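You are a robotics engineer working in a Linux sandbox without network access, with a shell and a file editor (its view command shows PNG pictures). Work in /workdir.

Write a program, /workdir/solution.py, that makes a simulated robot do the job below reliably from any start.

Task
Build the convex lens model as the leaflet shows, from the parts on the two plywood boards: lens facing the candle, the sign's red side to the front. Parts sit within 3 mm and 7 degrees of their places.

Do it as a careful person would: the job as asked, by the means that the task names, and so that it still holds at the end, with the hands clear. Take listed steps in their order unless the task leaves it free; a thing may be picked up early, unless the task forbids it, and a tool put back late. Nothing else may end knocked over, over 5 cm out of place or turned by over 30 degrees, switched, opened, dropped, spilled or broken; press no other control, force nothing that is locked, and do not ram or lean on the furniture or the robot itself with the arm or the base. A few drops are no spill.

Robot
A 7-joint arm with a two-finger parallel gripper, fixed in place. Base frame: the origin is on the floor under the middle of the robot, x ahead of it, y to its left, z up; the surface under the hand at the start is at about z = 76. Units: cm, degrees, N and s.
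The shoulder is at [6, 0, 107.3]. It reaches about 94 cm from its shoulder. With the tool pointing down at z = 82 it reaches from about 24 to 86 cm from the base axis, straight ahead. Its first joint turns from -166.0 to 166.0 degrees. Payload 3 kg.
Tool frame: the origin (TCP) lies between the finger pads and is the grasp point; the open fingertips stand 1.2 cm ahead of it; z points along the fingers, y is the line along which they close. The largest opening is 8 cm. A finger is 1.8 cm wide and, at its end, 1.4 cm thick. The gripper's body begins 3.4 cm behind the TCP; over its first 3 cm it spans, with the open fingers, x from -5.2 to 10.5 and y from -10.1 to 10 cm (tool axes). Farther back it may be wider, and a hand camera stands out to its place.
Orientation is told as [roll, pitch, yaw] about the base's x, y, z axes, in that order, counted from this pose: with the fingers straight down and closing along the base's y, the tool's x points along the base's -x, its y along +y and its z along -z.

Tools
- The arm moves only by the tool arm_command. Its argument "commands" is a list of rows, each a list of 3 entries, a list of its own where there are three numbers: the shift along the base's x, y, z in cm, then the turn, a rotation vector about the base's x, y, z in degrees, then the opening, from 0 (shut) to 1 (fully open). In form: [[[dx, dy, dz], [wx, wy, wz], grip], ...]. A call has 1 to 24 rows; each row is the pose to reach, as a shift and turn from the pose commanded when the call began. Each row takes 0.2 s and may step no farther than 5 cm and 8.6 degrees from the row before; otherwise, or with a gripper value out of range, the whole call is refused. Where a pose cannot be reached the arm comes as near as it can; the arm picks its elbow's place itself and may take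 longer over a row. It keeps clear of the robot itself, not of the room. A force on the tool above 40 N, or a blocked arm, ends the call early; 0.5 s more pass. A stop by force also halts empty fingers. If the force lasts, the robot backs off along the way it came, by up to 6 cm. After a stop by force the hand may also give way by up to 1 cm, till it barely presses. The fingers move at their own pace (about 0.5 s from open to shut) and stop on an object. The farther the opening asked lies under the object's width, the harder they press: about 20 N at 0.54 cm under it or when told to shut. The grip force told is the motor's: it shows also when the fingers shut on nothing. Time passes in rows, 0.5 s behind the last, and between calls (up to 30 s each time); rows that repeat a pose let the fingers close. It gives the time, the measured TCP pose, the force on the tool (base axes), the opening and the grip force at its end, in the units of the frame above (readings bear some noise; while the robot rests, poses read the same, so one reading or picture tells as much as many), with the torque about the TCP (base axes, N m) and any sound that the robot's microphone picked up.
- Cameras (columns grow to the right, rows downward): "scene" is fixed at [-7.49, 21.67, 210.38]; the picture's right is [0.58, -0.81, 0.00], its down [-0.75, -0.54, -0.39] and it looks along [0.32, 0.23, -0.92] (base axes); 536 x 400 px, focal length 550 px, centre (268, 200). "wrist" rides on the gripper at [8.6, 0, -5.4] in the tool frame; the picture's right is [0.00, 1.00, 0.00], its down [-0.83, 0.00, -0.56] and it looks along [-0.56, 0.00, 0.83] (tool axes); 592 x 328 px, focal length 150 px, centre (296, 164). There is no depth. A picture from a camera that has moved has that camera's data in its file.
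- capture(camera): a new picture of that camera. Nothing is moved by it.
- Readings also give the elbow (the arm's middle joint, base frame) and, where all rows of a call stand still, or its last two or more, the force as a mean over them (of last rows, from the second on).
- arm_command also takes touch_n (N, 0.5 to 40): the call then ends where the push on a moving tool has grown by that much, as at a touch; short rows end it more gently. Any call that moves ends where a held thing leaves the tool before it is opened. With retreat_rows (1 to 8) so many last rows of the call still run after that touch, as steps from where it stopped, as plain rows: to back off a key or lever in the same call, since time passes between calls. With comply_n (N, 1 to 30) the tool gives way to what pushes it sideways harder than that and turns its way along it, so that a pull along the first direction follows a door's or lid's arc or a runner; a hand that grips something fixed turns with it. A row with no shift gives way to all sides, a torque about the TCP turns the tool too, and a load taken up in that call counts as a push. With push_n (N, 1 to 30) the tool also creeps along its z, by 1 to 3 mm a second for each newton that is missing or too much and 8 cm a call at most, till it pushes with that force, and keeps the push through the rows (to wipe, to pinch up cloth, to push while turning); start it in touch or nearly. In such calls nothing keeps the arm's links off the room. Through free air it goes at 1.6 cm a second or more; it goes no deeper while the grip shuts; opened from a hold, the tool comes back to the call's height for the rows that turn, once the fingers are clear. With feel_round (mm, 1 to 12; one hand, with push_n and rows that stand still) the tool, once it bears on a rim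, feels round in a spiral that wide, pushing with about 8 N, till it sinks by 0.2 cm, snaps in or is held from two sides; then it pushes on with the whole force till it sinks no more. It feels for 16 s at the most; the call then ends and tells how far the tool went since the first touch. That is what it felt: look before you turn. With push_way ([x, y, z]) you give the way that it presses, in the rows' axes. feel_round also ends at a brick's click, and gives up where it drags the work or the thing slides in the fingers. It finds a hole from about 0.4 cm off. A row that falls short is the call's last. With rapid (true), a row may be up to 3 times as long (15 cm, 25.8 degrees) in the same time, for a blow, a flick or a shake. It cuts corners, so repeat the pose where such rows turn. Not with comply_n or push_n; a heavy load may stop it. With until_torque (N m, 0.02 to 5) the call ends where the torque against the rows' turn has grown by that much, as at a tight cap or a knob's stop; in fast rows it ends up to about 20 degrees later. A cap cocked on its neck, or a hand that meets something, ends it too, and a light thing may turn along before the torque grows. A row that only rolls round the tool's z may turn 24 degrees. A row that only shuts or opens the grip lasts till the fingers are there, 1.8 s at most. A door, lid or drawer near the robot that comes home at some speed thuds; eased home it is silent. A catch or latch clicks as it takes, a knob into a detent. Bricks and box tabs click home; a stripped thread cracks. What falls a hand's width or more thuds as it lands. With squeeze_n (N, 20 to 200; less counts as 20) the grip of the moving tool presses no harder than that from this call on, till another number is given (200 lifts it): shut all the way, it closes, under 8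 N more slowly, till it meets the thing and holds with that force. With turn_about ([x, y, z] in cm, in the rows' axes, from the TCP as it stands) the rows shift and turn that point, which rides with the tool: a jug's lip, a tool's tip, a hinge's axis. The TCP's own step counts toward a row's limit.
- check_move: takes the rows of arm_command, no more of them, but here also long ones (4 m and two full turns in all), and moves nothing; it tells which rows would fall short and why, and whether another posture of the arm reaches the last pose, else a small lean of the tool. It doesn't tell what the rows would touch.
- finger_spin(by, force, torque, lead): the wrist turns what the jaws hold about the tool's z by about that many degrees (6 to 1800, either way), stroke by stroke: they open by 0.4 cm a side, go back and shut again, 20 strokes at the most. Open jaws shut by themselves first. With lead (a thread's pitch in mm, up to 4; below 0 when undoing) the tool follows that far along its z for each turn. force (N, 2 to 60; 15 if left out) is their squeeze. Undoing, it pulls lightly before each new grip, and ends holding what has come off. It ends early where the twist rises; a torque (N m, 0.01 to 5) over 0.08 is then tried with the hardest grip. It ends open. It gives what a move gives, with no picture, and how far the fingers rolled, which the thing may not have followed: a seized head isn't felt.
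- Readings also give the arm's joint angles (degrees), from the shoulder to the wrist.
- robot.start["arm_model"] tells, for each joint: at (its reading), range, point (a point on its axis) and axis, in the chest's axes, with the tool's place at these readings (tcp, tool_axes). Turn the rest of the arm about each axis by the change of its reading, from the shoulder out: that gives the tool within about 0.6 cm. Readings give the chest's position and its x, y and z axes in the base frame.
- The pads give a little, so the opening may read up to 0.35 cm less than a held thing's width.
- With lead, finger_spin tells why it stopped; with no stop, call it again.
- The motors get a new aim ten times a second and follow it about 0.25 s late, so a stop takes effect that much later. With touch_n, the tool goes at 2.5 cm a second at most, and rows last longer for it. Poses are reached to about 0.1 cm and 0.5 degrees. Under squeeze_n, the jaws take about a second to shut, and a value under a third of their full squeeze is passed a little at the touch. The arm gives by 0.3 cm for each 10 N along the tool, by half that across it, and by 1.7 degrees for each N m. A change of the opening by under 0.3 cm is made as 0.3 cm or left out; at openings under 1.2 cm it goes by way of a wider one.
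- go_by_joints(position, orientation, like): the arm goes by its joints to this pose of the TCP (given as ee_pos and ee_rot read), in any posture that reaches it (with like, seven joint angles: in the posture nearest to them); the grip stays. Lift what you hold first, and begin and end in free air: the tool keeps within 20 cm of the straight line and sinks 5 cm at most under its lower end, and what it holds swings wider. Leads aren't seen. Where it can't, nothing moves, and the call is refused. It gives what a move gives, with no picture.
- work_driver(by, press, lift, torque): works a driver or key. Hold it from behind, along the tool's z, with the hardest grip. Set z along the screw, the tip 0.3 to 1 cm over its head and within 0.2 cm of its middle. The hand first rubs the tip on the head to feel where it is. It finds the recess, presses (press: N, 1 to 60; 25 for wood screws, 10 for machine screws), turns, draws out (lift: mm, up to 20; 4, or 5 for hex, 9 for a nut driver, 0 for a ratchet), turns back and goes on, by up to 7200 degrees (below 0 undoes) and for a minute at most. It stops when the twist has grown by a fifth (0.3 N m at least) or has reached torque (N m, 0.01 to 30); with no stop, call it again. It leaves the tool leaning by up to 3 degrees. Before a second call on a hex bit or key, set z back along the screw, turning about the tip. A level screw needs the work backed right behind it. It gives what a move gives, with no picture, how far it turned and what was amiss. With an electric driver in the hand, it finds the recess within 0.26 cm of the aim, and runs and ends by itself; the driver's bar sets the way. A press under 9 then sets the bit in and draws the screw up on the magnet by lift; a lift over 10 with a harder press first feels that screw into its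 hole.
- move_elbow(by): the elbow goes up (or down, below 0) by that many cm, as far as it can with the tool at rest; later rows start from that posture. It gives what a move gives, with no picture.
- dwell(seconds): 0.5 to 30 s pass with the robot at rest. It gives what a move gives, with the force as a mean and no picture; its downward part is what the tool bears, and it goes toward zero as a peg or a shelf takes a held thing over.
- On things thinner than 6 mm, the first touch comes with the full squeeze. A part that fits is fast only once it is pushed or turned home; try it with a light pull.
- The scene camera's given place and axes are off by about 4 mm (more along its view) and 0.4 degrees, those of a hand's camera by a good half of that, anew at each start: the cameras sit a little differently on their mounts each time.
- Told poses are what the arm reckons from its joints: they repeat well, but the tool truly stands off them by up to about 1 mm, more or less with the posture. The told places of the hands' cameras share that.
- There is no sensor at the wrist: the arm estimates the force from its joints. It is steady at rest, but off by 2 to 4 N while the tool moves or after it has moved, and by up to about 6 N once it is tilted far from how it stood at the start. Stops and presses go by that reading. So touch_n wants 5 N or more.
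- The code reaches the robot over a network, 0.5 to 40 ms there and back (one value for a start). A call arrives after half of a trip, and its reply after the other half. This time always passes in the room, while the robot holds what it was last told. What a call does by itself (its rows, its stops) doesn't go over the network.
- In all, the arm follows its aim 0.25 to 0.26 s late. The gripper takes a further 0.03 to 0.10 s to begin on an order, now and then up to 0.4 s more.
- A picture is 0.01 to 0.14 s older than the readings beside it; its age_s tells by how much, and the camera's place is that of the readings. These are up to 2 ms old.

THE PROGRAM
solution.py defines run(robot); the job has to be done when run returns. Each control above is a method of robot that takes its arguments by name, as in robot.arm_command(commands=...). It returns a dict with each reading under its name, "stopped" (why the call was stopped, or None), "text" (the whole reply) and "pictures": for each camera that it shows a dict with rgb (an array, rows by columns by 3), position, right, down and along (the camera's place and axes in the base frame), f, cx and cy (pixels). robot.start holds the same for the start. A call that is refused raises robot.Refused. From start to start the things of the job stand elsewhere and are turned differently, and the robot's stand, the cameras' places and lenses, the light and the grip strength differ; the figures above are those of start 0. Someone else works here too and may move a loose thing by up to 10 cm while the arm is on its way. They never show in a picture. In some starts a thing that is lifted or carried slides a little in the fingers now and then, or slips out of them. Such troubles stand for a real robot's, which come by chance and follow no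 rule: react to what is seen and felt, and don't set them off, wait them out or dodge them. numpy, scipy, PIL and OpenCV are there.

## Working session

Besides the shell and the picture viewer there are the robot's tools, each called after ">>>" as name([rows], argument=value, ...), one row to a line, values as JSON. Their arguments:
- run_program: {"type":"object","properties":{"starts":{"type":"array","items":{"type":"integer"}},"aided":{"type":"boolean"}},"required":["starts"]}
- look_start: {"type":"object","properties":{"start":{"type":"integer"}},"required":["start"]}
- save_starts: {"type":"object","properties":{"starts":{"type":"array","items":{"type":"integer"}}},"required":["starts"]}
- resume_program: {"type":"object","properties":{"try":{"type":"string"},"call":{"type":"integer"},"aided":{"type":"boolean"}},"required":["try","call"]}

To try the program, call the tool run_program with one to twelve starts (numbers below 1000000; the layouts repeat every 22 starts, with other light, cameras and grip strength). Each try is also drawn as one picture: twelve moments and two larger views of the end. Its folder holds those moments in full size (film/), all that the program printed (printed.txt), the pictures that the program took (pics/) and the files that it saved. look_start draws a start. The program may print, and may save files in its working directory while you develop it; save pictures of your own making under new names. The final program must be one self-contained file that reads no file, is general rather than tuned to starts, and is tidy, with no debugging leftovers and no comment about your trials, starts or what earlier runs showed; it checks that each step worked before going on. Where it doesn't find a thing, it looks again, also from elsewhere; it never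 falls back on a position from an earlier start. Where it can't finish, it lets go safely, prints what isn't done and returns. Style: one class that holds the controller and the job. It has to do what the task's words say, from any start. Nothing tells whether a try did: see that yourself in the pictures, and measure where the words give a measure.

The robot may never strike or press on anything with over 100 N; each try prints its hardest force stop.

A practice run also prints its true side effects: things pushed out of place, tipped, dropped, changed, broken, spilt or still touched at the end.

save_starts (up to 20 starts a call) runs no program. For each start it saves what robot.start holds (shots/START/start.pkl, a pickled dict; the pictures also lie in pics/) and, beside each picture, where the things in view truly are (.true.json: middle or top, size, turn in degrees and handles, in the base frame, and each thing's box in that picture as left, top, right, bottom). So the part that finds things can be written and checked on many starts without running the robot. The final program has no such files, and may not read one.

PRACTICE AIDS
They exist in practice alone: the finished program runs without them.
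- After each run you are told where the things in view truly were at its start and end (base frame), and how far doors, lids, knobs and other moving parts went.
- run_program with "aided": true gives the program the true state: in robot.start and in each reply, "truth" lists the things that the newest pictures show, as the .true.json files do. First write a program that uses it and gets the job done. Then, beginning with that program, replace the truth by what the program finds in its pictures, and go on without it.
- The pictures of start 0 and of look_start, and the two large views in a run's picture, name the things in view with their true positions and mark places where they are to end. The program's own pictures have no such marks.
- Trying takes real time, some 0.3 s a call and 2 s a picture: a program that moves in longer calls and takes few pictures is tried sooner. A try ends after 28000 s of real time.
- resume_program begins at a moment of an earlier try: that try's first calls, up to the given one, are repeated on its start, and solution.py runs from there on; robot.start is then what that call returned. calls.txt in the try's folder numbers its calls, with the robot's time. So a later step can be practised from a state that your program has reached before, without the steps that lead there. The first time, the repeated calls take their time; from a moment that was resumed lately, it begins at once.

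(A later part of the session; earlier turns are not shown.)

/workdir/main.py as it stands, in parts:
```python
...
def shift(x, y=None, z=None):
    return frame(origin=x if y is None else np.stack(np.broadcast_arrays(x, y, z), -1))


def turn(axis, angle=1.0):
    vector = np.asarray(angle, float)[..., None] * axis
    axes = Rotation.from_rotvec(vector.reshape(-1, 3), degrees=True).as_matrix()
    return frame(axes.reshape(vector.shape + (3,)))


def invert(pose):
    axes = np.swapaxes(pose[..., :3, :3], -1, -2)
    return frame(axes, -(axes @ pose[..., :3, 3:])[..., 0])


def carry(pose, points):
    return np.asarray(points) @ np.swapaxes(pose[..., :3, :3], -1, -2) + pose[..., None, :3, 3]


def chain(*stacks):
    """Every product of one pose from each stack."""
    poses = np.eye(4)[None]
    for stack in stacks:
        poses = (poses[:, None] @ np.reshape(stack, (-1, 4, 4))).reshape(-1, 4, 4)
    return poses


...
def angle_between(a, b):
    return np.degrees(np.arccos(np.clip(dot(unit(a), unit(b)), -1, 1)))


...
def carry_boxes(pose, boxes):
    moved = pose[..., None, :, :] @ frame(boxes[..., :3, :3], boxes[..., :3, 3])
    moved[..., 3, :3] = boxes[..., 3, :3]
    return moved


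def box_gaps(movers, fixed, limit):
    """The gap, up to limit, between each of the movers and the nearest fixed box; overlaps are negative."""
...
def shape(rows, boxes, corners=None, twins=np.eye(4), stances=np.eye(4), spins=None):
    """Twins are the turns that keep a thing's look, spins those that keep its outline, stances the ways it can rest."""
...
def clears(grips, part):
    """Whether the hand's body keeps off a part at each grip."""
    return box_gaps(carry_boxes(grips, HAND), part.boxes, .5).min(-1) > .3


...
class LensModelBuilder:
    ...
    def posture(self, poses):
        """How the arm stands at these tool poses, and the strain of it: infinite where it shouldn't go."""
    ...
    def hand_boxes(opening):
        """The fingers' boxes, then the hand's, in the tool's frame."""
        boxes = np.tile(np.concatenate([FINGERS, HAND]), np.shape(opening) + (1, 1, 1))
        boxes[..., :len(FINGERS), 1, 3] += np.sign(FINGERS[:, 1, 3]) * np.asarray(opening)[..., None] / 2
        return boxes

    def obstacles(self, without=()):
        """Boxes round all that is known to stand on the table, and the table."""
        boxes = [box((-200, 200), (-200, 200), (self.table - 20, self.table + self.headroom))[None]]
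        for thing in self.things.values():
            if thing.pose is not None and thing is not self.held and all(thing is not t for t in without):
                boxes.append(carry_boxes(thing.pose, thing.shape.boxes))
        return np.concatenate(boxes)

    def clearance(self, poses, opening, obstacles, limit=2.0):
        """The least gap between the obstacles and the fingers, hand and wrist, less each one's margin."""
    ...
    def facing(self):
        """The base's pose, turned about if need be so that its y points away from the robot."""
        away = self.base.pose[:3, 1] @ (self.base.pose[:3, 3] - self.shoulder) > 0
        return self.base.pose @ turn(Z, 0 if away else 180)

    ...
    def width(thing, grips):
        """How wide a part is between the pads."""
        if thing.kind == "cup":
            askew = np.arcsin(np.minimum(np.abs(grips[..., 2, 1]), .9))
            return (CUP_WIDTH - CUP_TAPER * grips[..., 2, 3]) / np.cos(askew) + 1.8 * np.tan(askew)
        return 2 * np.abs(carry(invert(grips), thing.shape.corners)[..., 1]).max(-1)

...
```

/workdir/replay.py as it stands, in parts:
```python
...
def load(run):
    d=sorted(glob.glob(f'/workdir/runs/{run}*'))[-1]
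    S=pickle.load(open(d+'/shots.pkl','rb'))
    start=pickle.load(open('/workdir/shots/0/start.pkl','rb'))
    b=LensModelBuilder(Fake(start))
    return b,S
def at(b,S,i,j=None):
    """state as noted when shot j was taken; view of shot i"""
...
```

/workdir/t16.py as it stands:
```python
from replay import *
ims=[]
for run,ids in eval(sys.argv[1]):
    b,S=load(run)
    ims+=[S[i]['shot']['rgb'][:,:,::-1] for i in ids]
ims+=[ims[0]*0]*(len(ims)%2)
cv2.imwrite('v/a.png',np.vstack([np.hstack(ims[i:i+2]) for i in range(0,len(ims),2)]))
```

```bash
cd /workdir && grep -n "locate cup" runs/037_start1051/log.txt | sed -n 4,9p | cut -c1-120; cat > t36.py <<'E'
from replay import *
b,S=load('037_start1051'); at(b,S,-3); t=b.things['cup']; b.held=None; t.failures=4
L=invert(b.things['leaflet'].pose)@t.pose@shift(0,0,3.8); print('leaflet',L[:3,3].round(1),L[:3,2].round(2)); L=invert(b.facing())@t.pose@shift(0,0,3.8); print('base',L[:3,3].round(1),L[:3,2].round(2))
heights,offsets=ROUGH_GRIPS['cup']
tools = chain(shift(carry(t.pose, np.outer(heights, Z))), turn(Z, np.arange(0, 360, 6.)),turn(Y, np.arange(-55, 56, 5.)), turn(X, np.arange(-25, 26, 5.)), DOWN, offsets)
g=invert(t.pose)@tools; ok=(b.width(t,g)<7.2); tools,g=tools[ok],g[ok]; ok=clears(g,t.shape)&np.isfinite(b.posture(tools).strain); tools,g=tools[ok],g[ok]
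op=b.width(t,g)+1.2; cl=b.clearance(tools,op,b.obstacles([t]))
for i in np.argsort(-cl)[:4]:
    T=tools[i]; print(angle_between(T[:3,2],-Z).round(),T[2,1].round(2),g[i,:3,3].round(1),{n:box_gaps(carry_boxes(T,b.hand_boxes(op[i])),carry_boxes(x.pose,x.shape.boxes),.6).round(1) for n,x in b.things.items() if x is not t and box_gaps(carry_boxes(T,b.hand_boxes(op[i])),carry_boxes(x.pose,x.shape.boxes),.6).min()<.6}, cl[i].round(2))
print(len(S))
E
python3 t36.py; python3 t16.py "[('037_start1051',[-12,-11,-10,-9])]"
```

```text
153:568  locate cup [71, 72] 28 [37.48 59.69 79.54] h31.5 t97.0 seat0 ['0.45/0.55', '0.43/0.55']
155:583  locate cup [73] 12 [37.58 59.54 79.59] h32.1 t97.0 seat0 ['0.24/0.51', '0.19/0.44']
157:588  locate cup [73, 74] 2.5 [37.57 59.56 79.56] h32.1 t97.0 seat0 ['0.44/0.79', '0.39/0.72']
159:597  locate cup [73, 74, 75] 2.5 [37.57 59.53 79.58] h32.1 t97.0 seat0 ['0.67/1.13', '0.62/1.06']
162:605  locate cup [73, 74, 75, 76] 2.5 [37.57 59.54 79.57] h32.1 t96.9 seat0 ['0.77/1.37', '0.72/1.30']
166:618  locate cup [77] 12 [37.58 59.55 79.6 ] h32.2 t97.0 seat0 ['0.24/0.51', '0.19/0.44']
leaflet [-11.2  -2.7   0.8] [ 0.99 -0.05 -0.12]
base [ 9.6 14.9  0.6] [ 0.93 -0.34 -0.12]
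25.0 -0.42 [0.2 0.7 6.9] {'base': array([ 0.6,  0.6,  0.6,  0.6,  0.6,  0.6, -0.4,  0.6,  0.6,  0.6,  0.6,  0.6]), 'leaflet': array([-1. ,  0. ,  0.5,  0.6,  0.6,  0.6, -0.5,  0.6,  0.6,  0.6,  0.6,  0.6])} -1.15
25.0 -0.42 [0.2 0.7 6.9] {'base': array([ 0.6,  0.6,  0.6,  0.6,  0.6,  0.6, -0.5,  0.6,  0.6,  0.6,  0.6,  0.6]), 'leaflet': array([-1.1,  0. ,  0.4,  0.6,  0.6,  0.6, -0.3,  0.6,  0.6,  0.6,  0.6,  0.6]), 'screen': array([ 0.6,  0.6,  0.6,  0.6,  0.6,  0.6,  0.6,  0.6,  0.6, -0.3,  0.6,  0.6])} -1.2
21.0 -0.34 [0.3 0.6 6.9] {'base': array([0.6, 0.6, 0.6, 0.6, 0.6, 0.6, 0.4, 0.6, 0.6, 0.6, 0.6, 0.6]), 'leaflet': array([-1.4, -0.5, -0.1,  0.6,  0.6,  0.6, -1.1, -0.1,  0.6,  0.6,  0.6,  0.6]), 'screen': array([ 0.6,  0.6,  0.6,  0.6,  0.6,  0.6,  0.6,  0.6,  0.6, -0.2,  0.6,  0.6])} -1.54
20.0 -0.34 [0.3 0.6 5.1] {'leaflet': array([-1.5, -0.5, -0.2,  0.6,  0.6,  0.6, -1.2,  0. ,  0.6,  0.6,  0.6,  0.6])} -1.55
122
```

View /workdir/v/a.png

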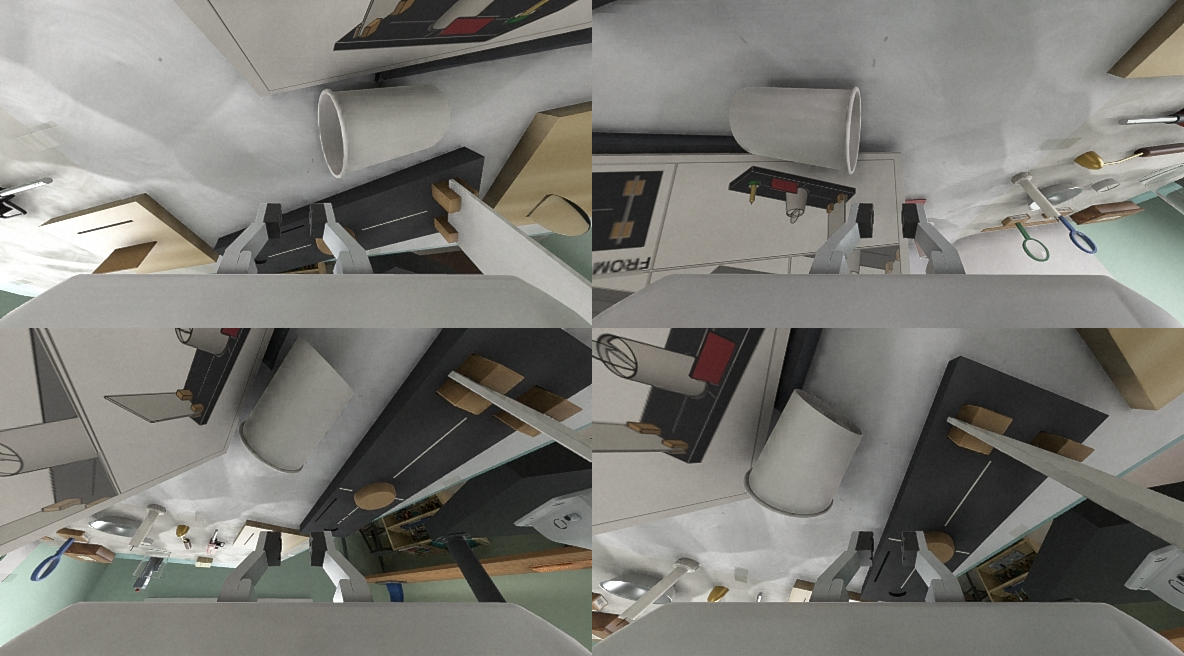

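```bash
cd /workdir && cat build.sh && ls src && wc -l src/*.py main.py && cat hooks.json | head -30 && cat wrapper.py
```

```text
#!/bin/bash
cd /workdir; cat src/[a-z]_*.py > main.py
a_math.py
b_const.py
b_shapes.py
b_views.py
b_x.py
c_arm.py
d_look.py
e_find.py
f_survey.py
g_plan.py
h_handle.py
i_job.py
   123 src/a_math.py
    18 src/b_const.py
   276 src/b_shapes.py
   153 src/b_views.py
    39 src/b_x.py
   211 src/c_arm.py
    57 src/d_look.py
   223 src/e_find.py
   193 src/f_survey.py
   125 src/g_plan.py
   181 src/h_handle.py
   111 src/i_job.py
  1710 main.py
  3420 total
{"1049": {"fling": {"first block": [0.79], "second block": [0.8], "cup": [0.56], "cap": [0.38]}}, "1050": {"fling": {"first block": [0.19], "second block": [0.46], "cup": [0.48], "cap": [0.19]}}, "1051": {"fling": {"first block": [0.19], "second block": [0.95], "cup": [0.67], "cap": [0.34]}}, "1052": {"fling": {"first block": [0.5], "second block": [0.93], "cup": [0.87], "cap": [0.83]}}, "1053": {"fling": {"first block": [0.46], "second block": [0.54], "cup": [0.69], "cap": [0.2]}}, "1054": {"fling": {"first block": [0.59], "second block": [0.37], "cup": [0.85], "cap": [0.2]}}, "1055": {"fling": {"first block": [0.69], "second block": [0.85], "cup": [0.33], "cap": [0.87]}}, "1056": {"fling": {"first block": [0.85], "second block": [0.16], "cup": [0.72], "cap": [0.15]}}, "1057": {"fling": {"first block": [0.55], "second block": [0.5], "cup": [0.31], "cap": [0.41]}}, "1058": {"fling": {"first block": [0.79], "second block": [0.4], "cup": [0.27], "cap": [0.71]}}, "1059": {"fling": {"first block": [0.51], "second block": [0.79], "cup": [0.34], "cap": [0.41]}}, "1060": {"fling": {"first block": [0.79], "second block": [0.56], "cup": [0.56], "cap": [0.34]}}}import sys; sys.path.insert(0,'/workdir')
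from dev import run
```

```bash
cd /workdir && cat src/e_find.py
```

```text
    # ------------------------------------------------------------------ finding things in pictures

    def camera(self, view):
        return view.told if view.hand is None else view.told @ self.mount_error

    def sights(self, thing, views):
        """Each view with a map of how far its camera sees, past the hand and all known things but this one."""
        others, pairs = self.obstacles([thing])[1:], []
        if self.held and self.held is not thing:
            others = np.concatenate([others, carry_boxes(self.tool() @ self.in_hand, self.held.shape.boxes)])
        for view in views:
            boxes = others if view.hand is None else np.concatenate([others, view.hand])
            pairs.append((view, depth_map(view, carry_boxes(invert(self.camera(view)), boxes))))
        return pairs

    def score(self, rows, poses, sights, slack):
        """The pictures' evidence for each pose, and the most that they could give."""
        return np.hstack([sum(evidence(view, depth, invert(self.camera(view)) @ poses[first:first + 4000], rows, slack)
                              for view, depth in sights) for first in range(0, max(len(poses), 1), 4000)])

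    def fit(self, rows, pose, sights, play, axes=np.eye(3), reach=.4, calibrate=False):
        """Brings a thing's edges onto those in the pictures. Play: how far it may shift and turn, along these axes."""
        anchor = pose
        axes = np.kron(np.eye(2), axes)
        stiffness = np.zeros((12, 12))
        stiffness[:6, :6] = axes @ np.diag(np.power(play, -2.0)) @ axes.T
        stiffness[6:, 6:] = np.diag(np.power(MOUNT_PLAY if calibrate else np.full(6, 1e-5), -2.0))
        for factor in (1, 1, .6, .35, .2, .1, .05, 0):
            strayed = np.concatenate([pose[:3, 3] - anchor[:3, 3], turn_between(anchor, pose),
                                      self.mount_error[:3, 3], turn_between(np.eye(4), self.mount_error)])
            strayed[6:] *= calibrate
            matrix, vector = stiffness.copy(), -stiffness @ strayed
            for view, depth in sights:
                camera = self.camera(view)
                local = invert(camera) @ pose
                offsets, pulls, weights = edge_errors(view, depth, local, rows, reach * factor)
                twists = pulls[:, 3:] - np.radians(np.cross(local[:3, 3], pulls[:, :3]))
                slopes = np.hstack([pulls[:, :3] @ camera[:3, :3].T, twists @ camera[:3, :3].T, -pulls])
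                matrix += EDGE_TRUST * (slopes.T * weights) @ slopes
                vector += EDGE_TRUST * (slopes.T * weights) @ offsets
            step = np.linalg.solve(matrix, vector)
            pose = frame((turn(step[3:6]) @ pose)[:3, :3], pose[:3, 3] + step[:3])
            if calibrate:
                self.mount_error = self.mount_error @ shift(step[6:9]) @ turn(step[9:])
        return pose

    def floor(self, points):
        """The height of the table, board, base or boss under each point."""
        heights = np.full(points.shape[:-1], self.table)
        for name in SUPPORTS:
            support = self.things[name]
            if support.pose is not None:
                local = (points - support.pose[:3, 3]) @ support.pose[:3, :2]
                heights[(np.abs(local) < support.shape.boxes[0, 3, :2]).all(-1)] = support.pose[2, 3]
        if self.base.pose is not None:
            aside = points[..., :2] - (self.base.pose @ BOSS)[:2, 3]
            heights[np.linalg.norm(aside, axis=-1) < BOSS_RADIUS] += BOSS_HEIGHT
        return heights

    def rest(self, thing, poses):
        """The poses, raised or lowered till the thing's lowest part is on what lies under it."""
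        corners = carry(poses, thing.shape.corners)
        lowest = corners[..., 2].min(-1)
        low = (corners[..., 2] < lowest[..., None] + .1)[..., None]
        floor = self.floor((corners * low).sum(-2) / low.sum(-2)) if thing.name in PARTS else self.table
        return shift(0, 0, floor - lowest) @ poses

    def overlap(self, thing, poses):
        """How deep the thing's first box, which nothing else can reach into, would stand in other things."""
        return -box_gaps(carry_boxes(poses, thing.shape.boxes[:1]), self.obstacles([thing])[1:], 0.0).min(-1)

    @staticmethod
    def distinct(shape, poses, scores, count, least=.55):
        """Which of the best poses differ from all better ones."""
        order = np.argsort(-scores)[:4000]
        arrows = shape.twins[:, :3, :3] @ (.55, 0, .83)
        axes = poses[order, :3, :3]
        spread = axes @ (arrows.T @ arrows / len(arrows)) @ axes.transpose(0, 2, 1)
        traits = np.hstack([poses[order, :3, 3] / shape.size ** .6, axes @ arrows.mean(0), 2 * spread.reshape(-1, 9)])
        kept = []
        while len(order) and len(kept) < count:
            kept.append(order[0])
            apart = np.linalg.norm(traits - traits[0], axis=1) > least
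            order, traits = order[apart], traits[apart]
        return np.array(kept, int)

    def climb(self, thing, rows, poses, leaning, sights, spreads):
        """Lets each pose climb to a better one near it."""
        for spread in spreads:
            steps = spread * self.random.normal(size=(len(poses), 24, 5))
            steps[:, 0] = 0
            steps[~leaning, :, 2:4] = 0
            axes = turn(steps[..., 2:] * 90 / thing.shape.size)[..., :3, :3] @ poses[:, None, :3, :3]
            tries = self.rest(thing, frame(axes, poses[:, None, :3, 3] + steps[..., :3] * (1, 1, 0)))
            scores = self.score(rows, tries.reshape(-1, 4, 4), sights, spread * .7)[0].reshape(len(poses), -1)
            scores -= 2 * np.maximum(self.overlap(thing, tries) - .3, 0)
            poses = tries[np.arange(len(poses)), scores.argmax(1)]
        return poses, scores.max(1)

    def thinned(self, rows, count):
        """Some of the marks of each kind, standing for them all."""
        kept = []
        for kind in np.unique(rows[:, KIND]):
            alike = self.random.permutation(rows[rows[:, KIND] == kind])
            kept.append(alike[:int(count * SHARE[int(kind)])].copy())
            kept[-1][:, SIZE] *= len(alike) / len(kept[-1])
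        return np.vstack(kept)

    def guesses(self, thing, sights, rows, middle, radius, step):
        """The best distinct poses from a grid round a place: flat ones, and ones that lean off an edge."""
        shape = thing.shape
        line = step * np.arange(-(radius // step), radius // step + 1)
        places = np.array([(x, y, 0) for x in line for y in line if np.hypot(x, y) < radius + step / 2]) + middle
        glass = thing.name == "lens"
        turns = chain(turn(Z, np.arange(0, 360, 15.)), shape.stances[glass:])
        turns = turns[self.distinct(shape, turns, np.zeros(len(turns)), len(turns), .3)]
        groups = [chain(shift(places), turns)]
        around = rims((shape.size / 2, 0))
        downhill = -self.floor(places[:, None] + around) @ around
        edge = np.linalg.norm(downhill, axis=1) > .1
        if thing.name in PARTS and edge.any():
            leans = shift(places[edge])[:, None] @ turn(np.cross(Z, unit(downhill[edge]))[:, None],
                                                        [11, 22] if glass else [11, 22, 45, 68])
            groups.append(chain(leans, turns))
        for i, poses in enumerate(groups):
            poses = self.rest(thing, poses)
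            poses = poses[np.argsort(-self.score(self.thinned(rows, 20), poses, sights, .7 * step)[0])[:4000]]
            poses = poses[self.overlap(thing, poses) < step][:2000]
            groups[i] = poses[self.distinct(shape, poses, self.score(rows, poses, sights, .5 * step)[0], 30)]
        return np.concatenate(groups), np.arange(sum(map(len, groups))) >= len(groups[0])

    def resting_poses(self, thing, sights, middle, radius):
        """The likeliest poses of a thing that rests within a radius of a place, and whether it leans in them."""
        shape, step = thing.shape, .42 * thing.shape.size ** .6
        rows = self.thinned(shape.marks, 70)
        poses, leaning = self.guesses(thing, sights, rows, middle, radius, step)
        if not len(poses):
            return
        poses, scores = self.climb(thing, rows, poses, leaning, sights, step * np.array([.5, .3]))
        more, more_leaning = self.guesses(thing, sights, rows, poses[scores.argmax(), :3, 3], 1.1 * step, step / 2)
        poses, leaning = np.concatenate([poses, more]), np.concatenate([leaning, more_leaning])
        if thing.name in LOOSE and thing.pose is not None:
            noted = thing.pose @ shape.spins
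            poses = np.concatenate([poses, noted[self.score(rows, noted, sights, .1)[0].argmax(), None]])
            leaning = np.append(leaning, self.lean(shape, thing.pose) > 7)
        poses, scores = self.climb(thing, rows, poses, leaning, sights, step * np.array([.35, .25, .15, .1]))
        for group in (np.flatnonzero(~leaning), np.flatnonzero(leaning)):
            for i in group[self.distinct(shape, poses[group], scores[group], 5)]:
                pose = self.fit(shape.marks, poses[i], sights, LEANING_PLAY if leaning[i] else RESTING_PLAY)
                if not leaning[i] or self.lean(shape, pose) > 7:
                    yield pose, leaning[i]

    def holders(self, thing, seat):
        return [self.things[name] for name in HOLDERS.get(thing.name, ()) if seat is TARGETS[thing.name]]

    def goal(self, thing, seat):
        """A part's pose in a seat, given how the parts that hold it there have come to stand."""
        support, offsets = self.things[seat.support], []
        for holder in self.holders(thing, seat):
            top = (0, 0, holder.shape.corners[:, 2].max(), 1)
            offsets.append((holder.pose - support.pose @ TARGETS[holder.name].place) @ top)
        return shift(np.mean(offsets or [np.zeros(4)], 0)[:3] * (1, 1, 0)) @ support.pose @ seat.place

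    def parting(self, thing, seat):
        """The pose in which a part is let go in a seat."""
        return shift(0, 0, seat.fall) @ self.goal(thing, seat)

    @staticmethod
    def foot(thing, pose):
        corners = carry(pose, thing.shape.corners)
        return corners[corners[:, 2] < corners[:, 2].min() + 1].mean(0)

    def leanings(self, thing, pose, most):
        """The pose of a tall part in its slot or hole, then others in which it leans by up to so many degrees."""
        foot = self.foot(thing, pose) + .5 * Z
        ways = GRIPS[thing.kind].closings @ pose[:3, :3].T
        axes = unit(np.cross(Z, ways[np.abs(ways[:, 2]) < .5]))
        poses = chain(shift(foot), turn(axes[:, None], np.arange(1., 12)), shift(-foot), pose)
        return np.concatenate([pose[None], poses[self.lean(thing.shape, poses) < most]])

    def seated_pose(self, thing, seat, pose, sights):
        """The best pose near this one for a part in a seat: at the bottom or stuck part way, and perhaps leaning."""
        def likeliest(poses, slack):
            got, most = self.score(thing.shape.marks, poses, sights, slack)
            return poses[(got - most * (.7 + .3 * np.abs(poses[:, 2, 3] - bottom))).argmax()]

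        if thing.name in STORED:
            poses, play = self.leanings(thing, pose, 7.5), SLOT_PLAY
        else:
            poses, play = shift(pose[:3, 3]) @ turn(Z, heading(pose)) @ thing.shape.spins, POCKET_PLAY
        bottom = self.goal(thing, seat)[2, 3]
        levels = shift(0, 0, bottom - pose[2, 3] + seat.depth * np.array([0, .5, 1]))
        if thing.name in PLATES:
            one_end_up = pose @ shift([0, 0, .6, -.6], 0, 0) @ turn(Y, [-7, 7, -7, 7]) @ invert(pose)
            levels = np.concatenate([levels, levels[1] @ one_end_up])
        return likeliest(np.array([self.fit(thing.shape.marks, likeliest(level @ poses, .1), sights, play, reach=.45)
                                   for level in levels]), .05)

    def open_seats(self, thing):
        """The seats that a part could stand in now."""
        seats = [table[thing.name] for table in (TARGETS, STORED) if thing.name in table]
        seats += SPARE_SEATS["sign"] if thing.name == "sign" else []
        return [seat for seat in seats if all(h.seat is TARGETS[h.name] for h in self.holders(thing, seat))]

    def search(self, thing, sights, middle, radius):
        """The likeliest poses of a thing near a place, best first, with their evidence."""
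        found = [SimpleNamespace(pose=pose, seat=None, doubt=.05 * leaning)
                 for pose, leaning in self.resting_poses(thing, sights, middle, radius)]
        for seat in self.open_seats(thing):
            goal = self.goal(thing, seat)
            if np.linalg.norm((goal[:3, 3] - middle)[:2]) < radius:
                found.append(SimpleNamespace(pose=self.seated_pose(thing, seat, goal, sights), seat=seat, doubt=-.05))
        for f in found:
            got, f.most = self.score(thing.shape.marks, f.pose[None], sights, .03)[:, 0]
            f.got = got - f.doubt * f.most
        poses = np.reshape([f.pose for f in found], (-1, 4, 4))
        return [found[i] for i in self.distinct(thing.shape, poses, np.array([f.got for f in found]), 6)]

    @staticmethod
    def lean(shape, poses):
        """By how many degrees each pose is off the nearest way in which the thing can rest on the level."""
        return angle_between(chain(shape.stances, shape.twins)[:, 2, :3], poses[..., None, 2, :3]).min(-1)
```

```bash
cd /workdir && cat src/f_survey.py src/g_plan.py
```

```text
    # ------------------------------------------------------------------ learning where everything is

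    def agreement(self, thing, pose, sights):
        """From about -1 to 1: how well the pictures bear out a pose. Too little in view counts as no evidence."""
        got, most = self.score(thing.shape.marks, pose[None], sights, .05)[:, 0]
        return got / max(most, .25)

    def refuted(self, thing, view):
        """Whether a picture shows enough of a thing's noted place to tell that it isn't there."""
        got, most = self.score(thing.shape.marks, thing.pose[None], self.sights(thing, [view]), .15)[:, 0]
        return most > .35 and got < .1 * most

    def move(self, thing, pose):
        """Notes a new pose of a thing, and so of the parts that stand in it."""
        for part in self.things.values():
            if part.seat and part.seat.support == thing.name:
                part.pose = pose @ invert(thing.pose) @ part.pose
        thing.pose = pose

    def locate(self, thing, views, middle, radius, least=SURE):
        """Searches pictures for a thing and notes its pose, if it is there. Gives the likeliest poses."""
        found = self.search(thing, self.sights(thing, views), middle, radius)
        if not found or found[0].got < least * max(found[0].most, .5 * len(views)):
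            return []
        self.move(thing, found[0].pose)
        thing.seat = found[0].seat
        return found

    def measure(self, thing, views, play=None, reach=.35):
        """Corrects a thing's noted pose, within a play or else within its seat. Tells whether the thing is there."""
        sights = self.sights(thing, views)
        if play is None:
            pose, least = self.seated_pose(thing, thing.seat, thing.pose, sights), LEAST_SEEN_SEATED
        else:
            pose, least = self.fit(thing.shape.marks, thing.pose, sights, play, reach=reach), LEAST_SEEN
        if self.agreement(thing, pose, sights) < least.get(thing.kind, SURE):
            return False
        self.move(thing, pose)
        return True

    def find_base(self):
        here = self.tool()[:3, 3]
        pictures = self.robot.start["pictures"]
        for view in (self.view(pictures["wrist"]), make_view(pictures["scene"])):
            if self.locate(self.base, [view], here, 50, .45):
                return
        bearing = np.degrees(np.arctan2(here[1], here[0]))
        for aside in bearing + np.array([0, -40, 40, -80, 80]):
            place = turn(Z, aside)[:3, 0] * 55
            if self.locate(self.base, [self.look_down(place, aside)], place, 45, .45):
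                return
        raise RuntimeError("the base wasn't found")

    def facing(self):
        """The base's pose, turned about if need be so that its y points away from the robot."""
        away = self.base.pose[:3, 1] @ (self.base.pose[:3, 3] - self.shoulder) > 0
        return self.base.pose @ turn(Z, 0 if away else 180)

    def overview(self, x, y=-8):
        """A picture from high above a place near the base."""
        return self.look_down(carry(self.facing(), [(x, y, 0)])[0], heading(self.facing()) + 90)

    def survey(self):
        """Finds the base, the boards and the leaflet from above, checks the hand camera, and finds the parts."""
        self.find_base()
        middle = self.base.pose[:3, 3]
        above = [self.overview(-18), self.overview(18)]
        if not self.locate(self.base, above, middle, 12):
            raise RuntimeError("the base wasn't found again")
        for name in FIXTURES[1:]:
            views = list(above)
            for place in ((0, 0), (-38, -5), (38, -5), None):
                if self.locate(self.things[name], views[-2:], middle, 52, LEAST_SEEN.get(name, SURE)) or place is None:
                    break
                views.append(self.overview(*place))
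        for name, seat in STORED.items():
            if self.things[seat.support].pose is None:
                raise RuntimeError(f"the {seat.support} wasn't found")
            part = self.things[name]
            part.seat, part.pose = seat, self.goal(part, seat)
        self.calibrate(above)
        for name, parts in (("lens board", ["cup", "cap"]), ("screen board", ["first block", "second block"])):
            self.survey_board(self.things[name], [self.things[part] for part in parts])
        self.headroom = 0.0

    def feel_base(self):
        """The height of the base's top, from a light touch with the fingertips."""
        self.opening = 1.5
        tool = shift(carry(self.facing(), [(-8, 0, FINGERTIP)])[0]) @ turn(Z, heading(self.facing()) + 90) @ DOWN
        self.travel(shift(0, 0, HEADROOM) @ tool)
        above = self.aim
        self.follow(self.line(above, shift(0, 0, 1.5) @ tool))
        met = self.creep(shift(0, 0, -1.5) @ tool, .1, PRESS)
        height = self.tool()[2, 3] - FINGERTIP
        self.follow(self.line(self.aim, above))
        if not met:
            raise RuntimeError("the base wasn't felt")
        return height

    def calibrate(self, above):
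        """Learns how the hand camera truly sits on its mount, from a touch and views of the base from all sides."""
        views, facing = list(above), self.facing()
        for x, side in ((-5, (0, .6, 1)), (0, (-.7, 0, 1)), (5, (0, -.6, 1)), (0, (.7, 0, 1))):
            views.append(self.look_at(carry(facing, [(x, 0, 0)])[0], 19, facing[:3, :3] @ side))
        for reach, felt in ((.8, False), (.4, False), (.6, True), (.3, True)):
            if felt and reach > .5:
                self.base.pose[2, 3] = self.feel_base()
            self.base.pose = self.fit(self.base.shape.marks, self.base.pose, self.sights(self.base, views),
                                      (2, 2, .002 if felt else 1, .05, .05, 5), reach=reach, calibrate=True)
        if self.agreement(self.base, self.base.pose, self.sights(self.base, views)) < SURE:
            raise RuntimeError("the views of the base don't agree")
        self.table = self.base.pose[2, 3] - 2 * self.base.shape.boxes[0, 3, 2]

    def survey_board(self, board, loose):
        middle = board.pose[:3, 3]
        views = [self.look_at(middle, 25, Z)]
        views.append(self.look_at(middle, 24, earlier=views))
        self.move(board, self.rest(board, board.pose))
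        if not self.measure(board, views, RESTING_PLAY, .8):
            self.scout(board, middle)
        for name, seat in STORED.items():
            if seat.support == board.name:
                self.measure(self.things[name], views)
        for thing in loose:
            if not self.locate(thing, views, middle, 21, FAINT):
                self.scout(thing, middle)

    def scout(self, thing, place):
        """Looks for a thing from high up: round a place, then over the boards and the base."""
        headroom, self.headroom, seen = self.headroom, HEADROOM, []
        try:
            for place in [place] * 2 + [self.things[name].pose[:3, 3] for name in SUPPORTS]:
                place = np.append(place[:2], self.table + 2)
                seen.append(self.look_at(place, 25, None if seen else Z, seen))
                seen.append(self.look_at(place, 22, earlier=seen))
                if self.locate(thing, seen[-2:], place, 28, FAINT):
                    return
            raise RuntimeError(f"the {thing.name} wasn't found")
        finally:
            self.headroom = headroom

    def keep_track(self, view, but=None):
        """Finds anew what a picture doesn't show where it was. Tells whether anything has moved."""
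        moved = False
        for thing in (self.things[name] for name in SUPPORTS + LOOSE):
            if thing is not but and thing is not self.held and thing.seat is None and self.refuted(thing, view):
                noted = thing.pose[:3, 3]
                if self.locate(thing, [view], noted, 12, .45):
                    moved |= np.linalg.norm(thing.pose[:3, 3] - noted) > .7
        return moved

    def look_closely(self, thing, earlier):
        middle = carry(thing.pose, thing.shape.corners).mean(0)
        return self.look_at(middle, 9 + .6 * thing.shape.size, earlier=earlier, subject=thing)

    def find_seated(self, thing):
        """Looks from several sides at a part that should stand in its seat. Tells whether it does."""
        views, support = [], self.things[thing.seat.support]
        for _ in range(4):
            views.append(self.look_closely(thing, views))
            self.keep_track(views[-1])
            if not self.measure(support, views, SUPPORT_PLAY):
                self.scout(support, support.pose[:3, 3])
                views = []
            elif len(views) > 1 and self.measure(thing, views):
                for holder in self.holders(thing, thing.seat):
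                    self.measure(holder, views, HOLDER_PLAY)
                return True
        thing.seat, thing.done = None, False
        return False

    def find(self, thing):
        """Looks at a part from near by, until views from different sides leave no doubt about how it stands."""
        views, screen = [], self.things["screen"]
        for _ in range(8):
            if thing.seat and self.find_seated(thing):
                return
            views.append(self.look_closely(thing, views))
            self.keep_track(views[-1], thing)
            middle = thing.pose[:3, 3]
            if len(views) > 1 and screen.seat and np.linalg.norm(screen.pose[:3, 3] - middle) < 20:
                self.measure(screen, views)
            found = self.locate(thing, views, middle, 2.5) if len(views) > 1 else []
            if not found or self.agreement(thing, thing.pose, self.sights(thing, views[-1:])) < FAINT:
                views = views[-1:]
                if not self.locate(thing, views, middle, 12):
                    self.scout(thing, middle)
                    views = []
            elif len(found) == 1 or len(views) > 3 or found[0].got - found[1].got > .25 * found[0].got ** .5:
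                if thing.seat is None:
                    return
        raise RuntimeError(f"the {thing.name} wasn't made out")

    # ------------------------------------------------------------------ choosing grips

    @staticmethod
    def width(thing, grips):
        """How wide a part is between the pads."""
        if thing.kind == "cup":
            askew = np.arcsin(np.minimum(np.abs(grips[..., 2, 1]), .9))
            return (CUP_WIDTH - CUP_TAPER * grips[..., 2, 3]) / np.cos(askew) + 1.8 * np.tan(askew)
        return 2 * np.abs(carry(invert(grips), thing.shape.corners)[..., 1]).max(-1)

    def effort(self, thing, poses, grips):
        """What it costs to take or leave a part at these poses by these grips: infinite where there is no room."""
        size = (poses @ grips).shape[:-2]
        tools = (poses @ grips).reshape(-1, 4, 4)
        openings = np.broadcast_to(self.width(thing, grips) + SPARE_OPENING, size).ravel()
        slant = angle_between(tools[:, :3, 2], -Z)
        low_camera = np.maximum(LEAST_CAMERA_HEIGHT - tools[:, 2, :3] @ self.mount[:3, 3], 0)
        costs = np.where((slant < 62) & (np.abs(tools[:, 2, 1]) < .45), slant / 90 + .7 * low_camera, np.inf)
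        obstacles, daring = self.obstacles([thing]), min(.04 * thing.failures, .15)
        for lift, back in ((0, 0), (HOVER, 0), (0, STANDOFF / 2), (0, STANDOFF)):
            left = np.flatnonzero(np.isfinite(costs))
            for some in np.array_split(left, len(left) // 5000 + 1):
                at = shift(0, 0, lift) @ tools[some] @ shift(0, 0, -back)
                gaps = self.clearance(at, openings[some], obstacles, .5)
                tightness = np.where(gaps > -daring, .5 - gaps - 40 * np.minimum(gaps, 0), np.inf)
                costs[some] += self.posture(at).strain / 4 + tightness
        return costs.reshape(size)

    def efforts(self, thing, poses):
        """For each pose of a part and each of its grips: the least effort, and which twin of the pose gives it."""
        costs = self.effort(thing, (poses[:, None] @ thing.shape.twins)[:, :, None], GRIPS[thing.kind].poses)
        return costs.min(1) + GRIPS[thing.kind].costs, costs.argmin(1)

    def rough_grip(self, thing):
        """A grip that isn't square to the part, for getting it out of a tight place; None if there is none."""
        heights, offsets = ROUGH_GRIPS[thing.kind]
        tools = chain(shift(carry(thing.pose, np.outer(heights, Z))), turn(Z, np.arange(0, 360, 6.)),
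                      turn(Y, np.arange(-55, 56, 5.)), turn(X, np.arange(-25, 26, 5.)), DOWN)
        askew = angle_between((tools[:, :3, 1] @ thing.pose[:3, :3])[:, None], GRIPS[thing.kind].closings).min(1)
        grips, offsets = chain(invert(thing.pose), tools[askew < 40], offsets), chain(offsets)
        costs = (askew[askew < 40, None] / 15 + np.linalg.norm(offsets[:, :3, 3], axis=1) ** 2).ravel()
        fitting = (self.width(thing, grips) < MAX_OPENING - .8) & clears(grips, thing.shape)
        grips = grips[fitting]
        costs = costs[fitting] + self.effort(thing, thing.pose, grips)
        return grips[costs.argmin()] if np.isfinite(costs.min()) else None

    def waystations(self, thing):
        """Poses in which a part can be set down clear of all else: upright, or lying as it does now."""
        places = np.array([(self.things[name].pose @ (x, y, 0, 1))[:3] for name in SPOTS for x, y in SPOTS[name]])
        stances, twins = thing.shape.stances, thing.shape.twins
        present = (chain(stances, twins)[:, 2, :3] @ thing.pose[2, :3]).argmax() // len(twins)
        turns = chain(turn(Z, np.arange(0, 360, 30.)), stances[sorted({0, 1, present})])
        turns = turns[self.distinct(thing.shape, turns, np.zeros(len(turns)), len(turns), .2)]
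        poses = self.rest(thing, chain(shift(places), turns))
        others = self.obstacles([thing] + [self.things[name] for name in SUPPORTS])[1:]
        return poses[box_gaps(carry_boxes(poses, thing.shape.boxes), others, 2).min(-1) > 1.5]

    def plan(self, thing, seat, shunned=None):
        """The next grip on a part, and where that takes it: to the seat, else to a place for gripping it anew.

        With places to shun, the part is set down far from them in any case. Gives None if there is no way.
        """
        grips, goal = GRIPS[thing.kind], self.goal(thing, seat)
        if len(thing.shape.twins) > 4:
            up = thing.pose[2, :3]
            thing.pose = thing.pose @ turn(Z, np.degrees(np.arctan2(up[1], up[0])))
        # The closing fingers can tip a plate to any lean that its slot allows.
        starts = self.leanings(thing, thing.pose, 4.5) if thing.name in PLATES and thing.seat else thing.pose[None]
        costs, twins = self.efforts(thing, np.concatenate([starts, goal[None]]))
        takes, leave = costs[:-1] + angle_between(starts[:, None, :3, 2], thing.pose[:3, 2]) / 8, costs[-1]
        take = takes.min(0) + .3 * thing.failures * self.random.random(len(leave))

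        def grip(index):
            start = takes[:, index].argmin()
            return invert(thing.pose) @ starts[start] @ thing.shape.twins[twins[start, index]] @ grips.poses[index]

        direct = take + leave if shunned is None else np.full(1, np.inf)
        if direct.min() < 4:
            return SimpleNamespace(grip=grip(direct.argmin()), seat=seat, pose=goal)

        seats = SPARE_SEATS.get(thing.name)
        stations = np.array([self.parting(thing, spare) for spare in seats]) if seats else self.waystations(thing)
        there, station_twins = self.efforts(thing, stations)
        # A squat part may be set down a little askew, and tips onto its face as the fingers open.
        skews = np.arange(-TIPPING.get(thing.kind, 0), TIPPING.get(thing.kind, 0) + 1)
        beside = np.clip(np.arange(len(take))[:, None] + skews, 0, len(take) - 1)
        alike = grips.rows[beside] == grips.rows[:, None]
        arrivals = there[:, beside] + np.where(alike, np.abs(skews) / (1 + skews.max()), np.inf)
        arrive = arrivals.min(-1)
        onward = (there + leave).min(1)
        onward = np.minimum(onward, REGRIP + (there + (arrive + onward[:, None]).min(0)).min(1))
        if shunned is not None:
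            near = np.linalg.norm(stations[:, None, :2, 3] - shunned[:, :2], axis=-1).min(1) < ELBOW_ROOM
            onward = np.where(near, np.inf, np.minimum(onward, 10 + there.min(1)))
        total = take + arrive + onward[:, None] + REGRIP
        if direct.min() < total.min():
            return SimpleNamespace(grip=grip(direct.argmin()), seat=seat, pose=goal)
        if np.isinf(total.min()):
            rough = self.rough_grip(thing) if np.isfinite(onward.min()) and thing.name in LOOSE else None
            station = None if rough is None else self.parking(thing, rough, stations, onward)
            return None if station is None else SimpleNamespace(grip=rough, seat=None, pose=station)
        station, first = np.unravel_index(total.argmin(), total.shape)
        level = beside[first, arrivals[station, first].argmin()]
        tool = stations[station] @ thing.shape.twins[station_twins[station, level]] @ grips.poses[level]
        return SimpleNamespace(grip=grip(first), seat=seats and seats[station],
                               pose=self.rest(thing, tool @ invert(grip(first))))

    def parking(self, thing, grip, stations, costs=0):
        """The best pose among these stations in which to leave a part that is held by this grip; None if none does."""
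        poses = stations[:, None] @ thing.shape.spins
        costs = (self.effort(thing, poses, grip) + np.reshape(costs, (-1, 1))
                 + angle_between(poses[..., 2, :3], thing.pose[2, :3]) / 10)
        return poses.reshape(-1, 4, 4)[costs.argmin()] if np.isfinite(costs.min()) else None

    def hindrance(self, thing, seat):
        """The loose part that keeps the hand from this part or from its seat."""
        others = [self.things[name] for name in LOOSE if name != thing.name and self.things[name].seat is None]
        for other in sorted(others, key=lambda t: np.linalg.norm(t.pose[:3, 3] - thing.pose[:3, 3])):
            noted, other.pose = other.pose, None
            way = self.plan(thing, seat)
            other.pose = noted
            if way:
                return other
        raise RuntimeError(f"no grip takes the {thing.name} to its place")
```

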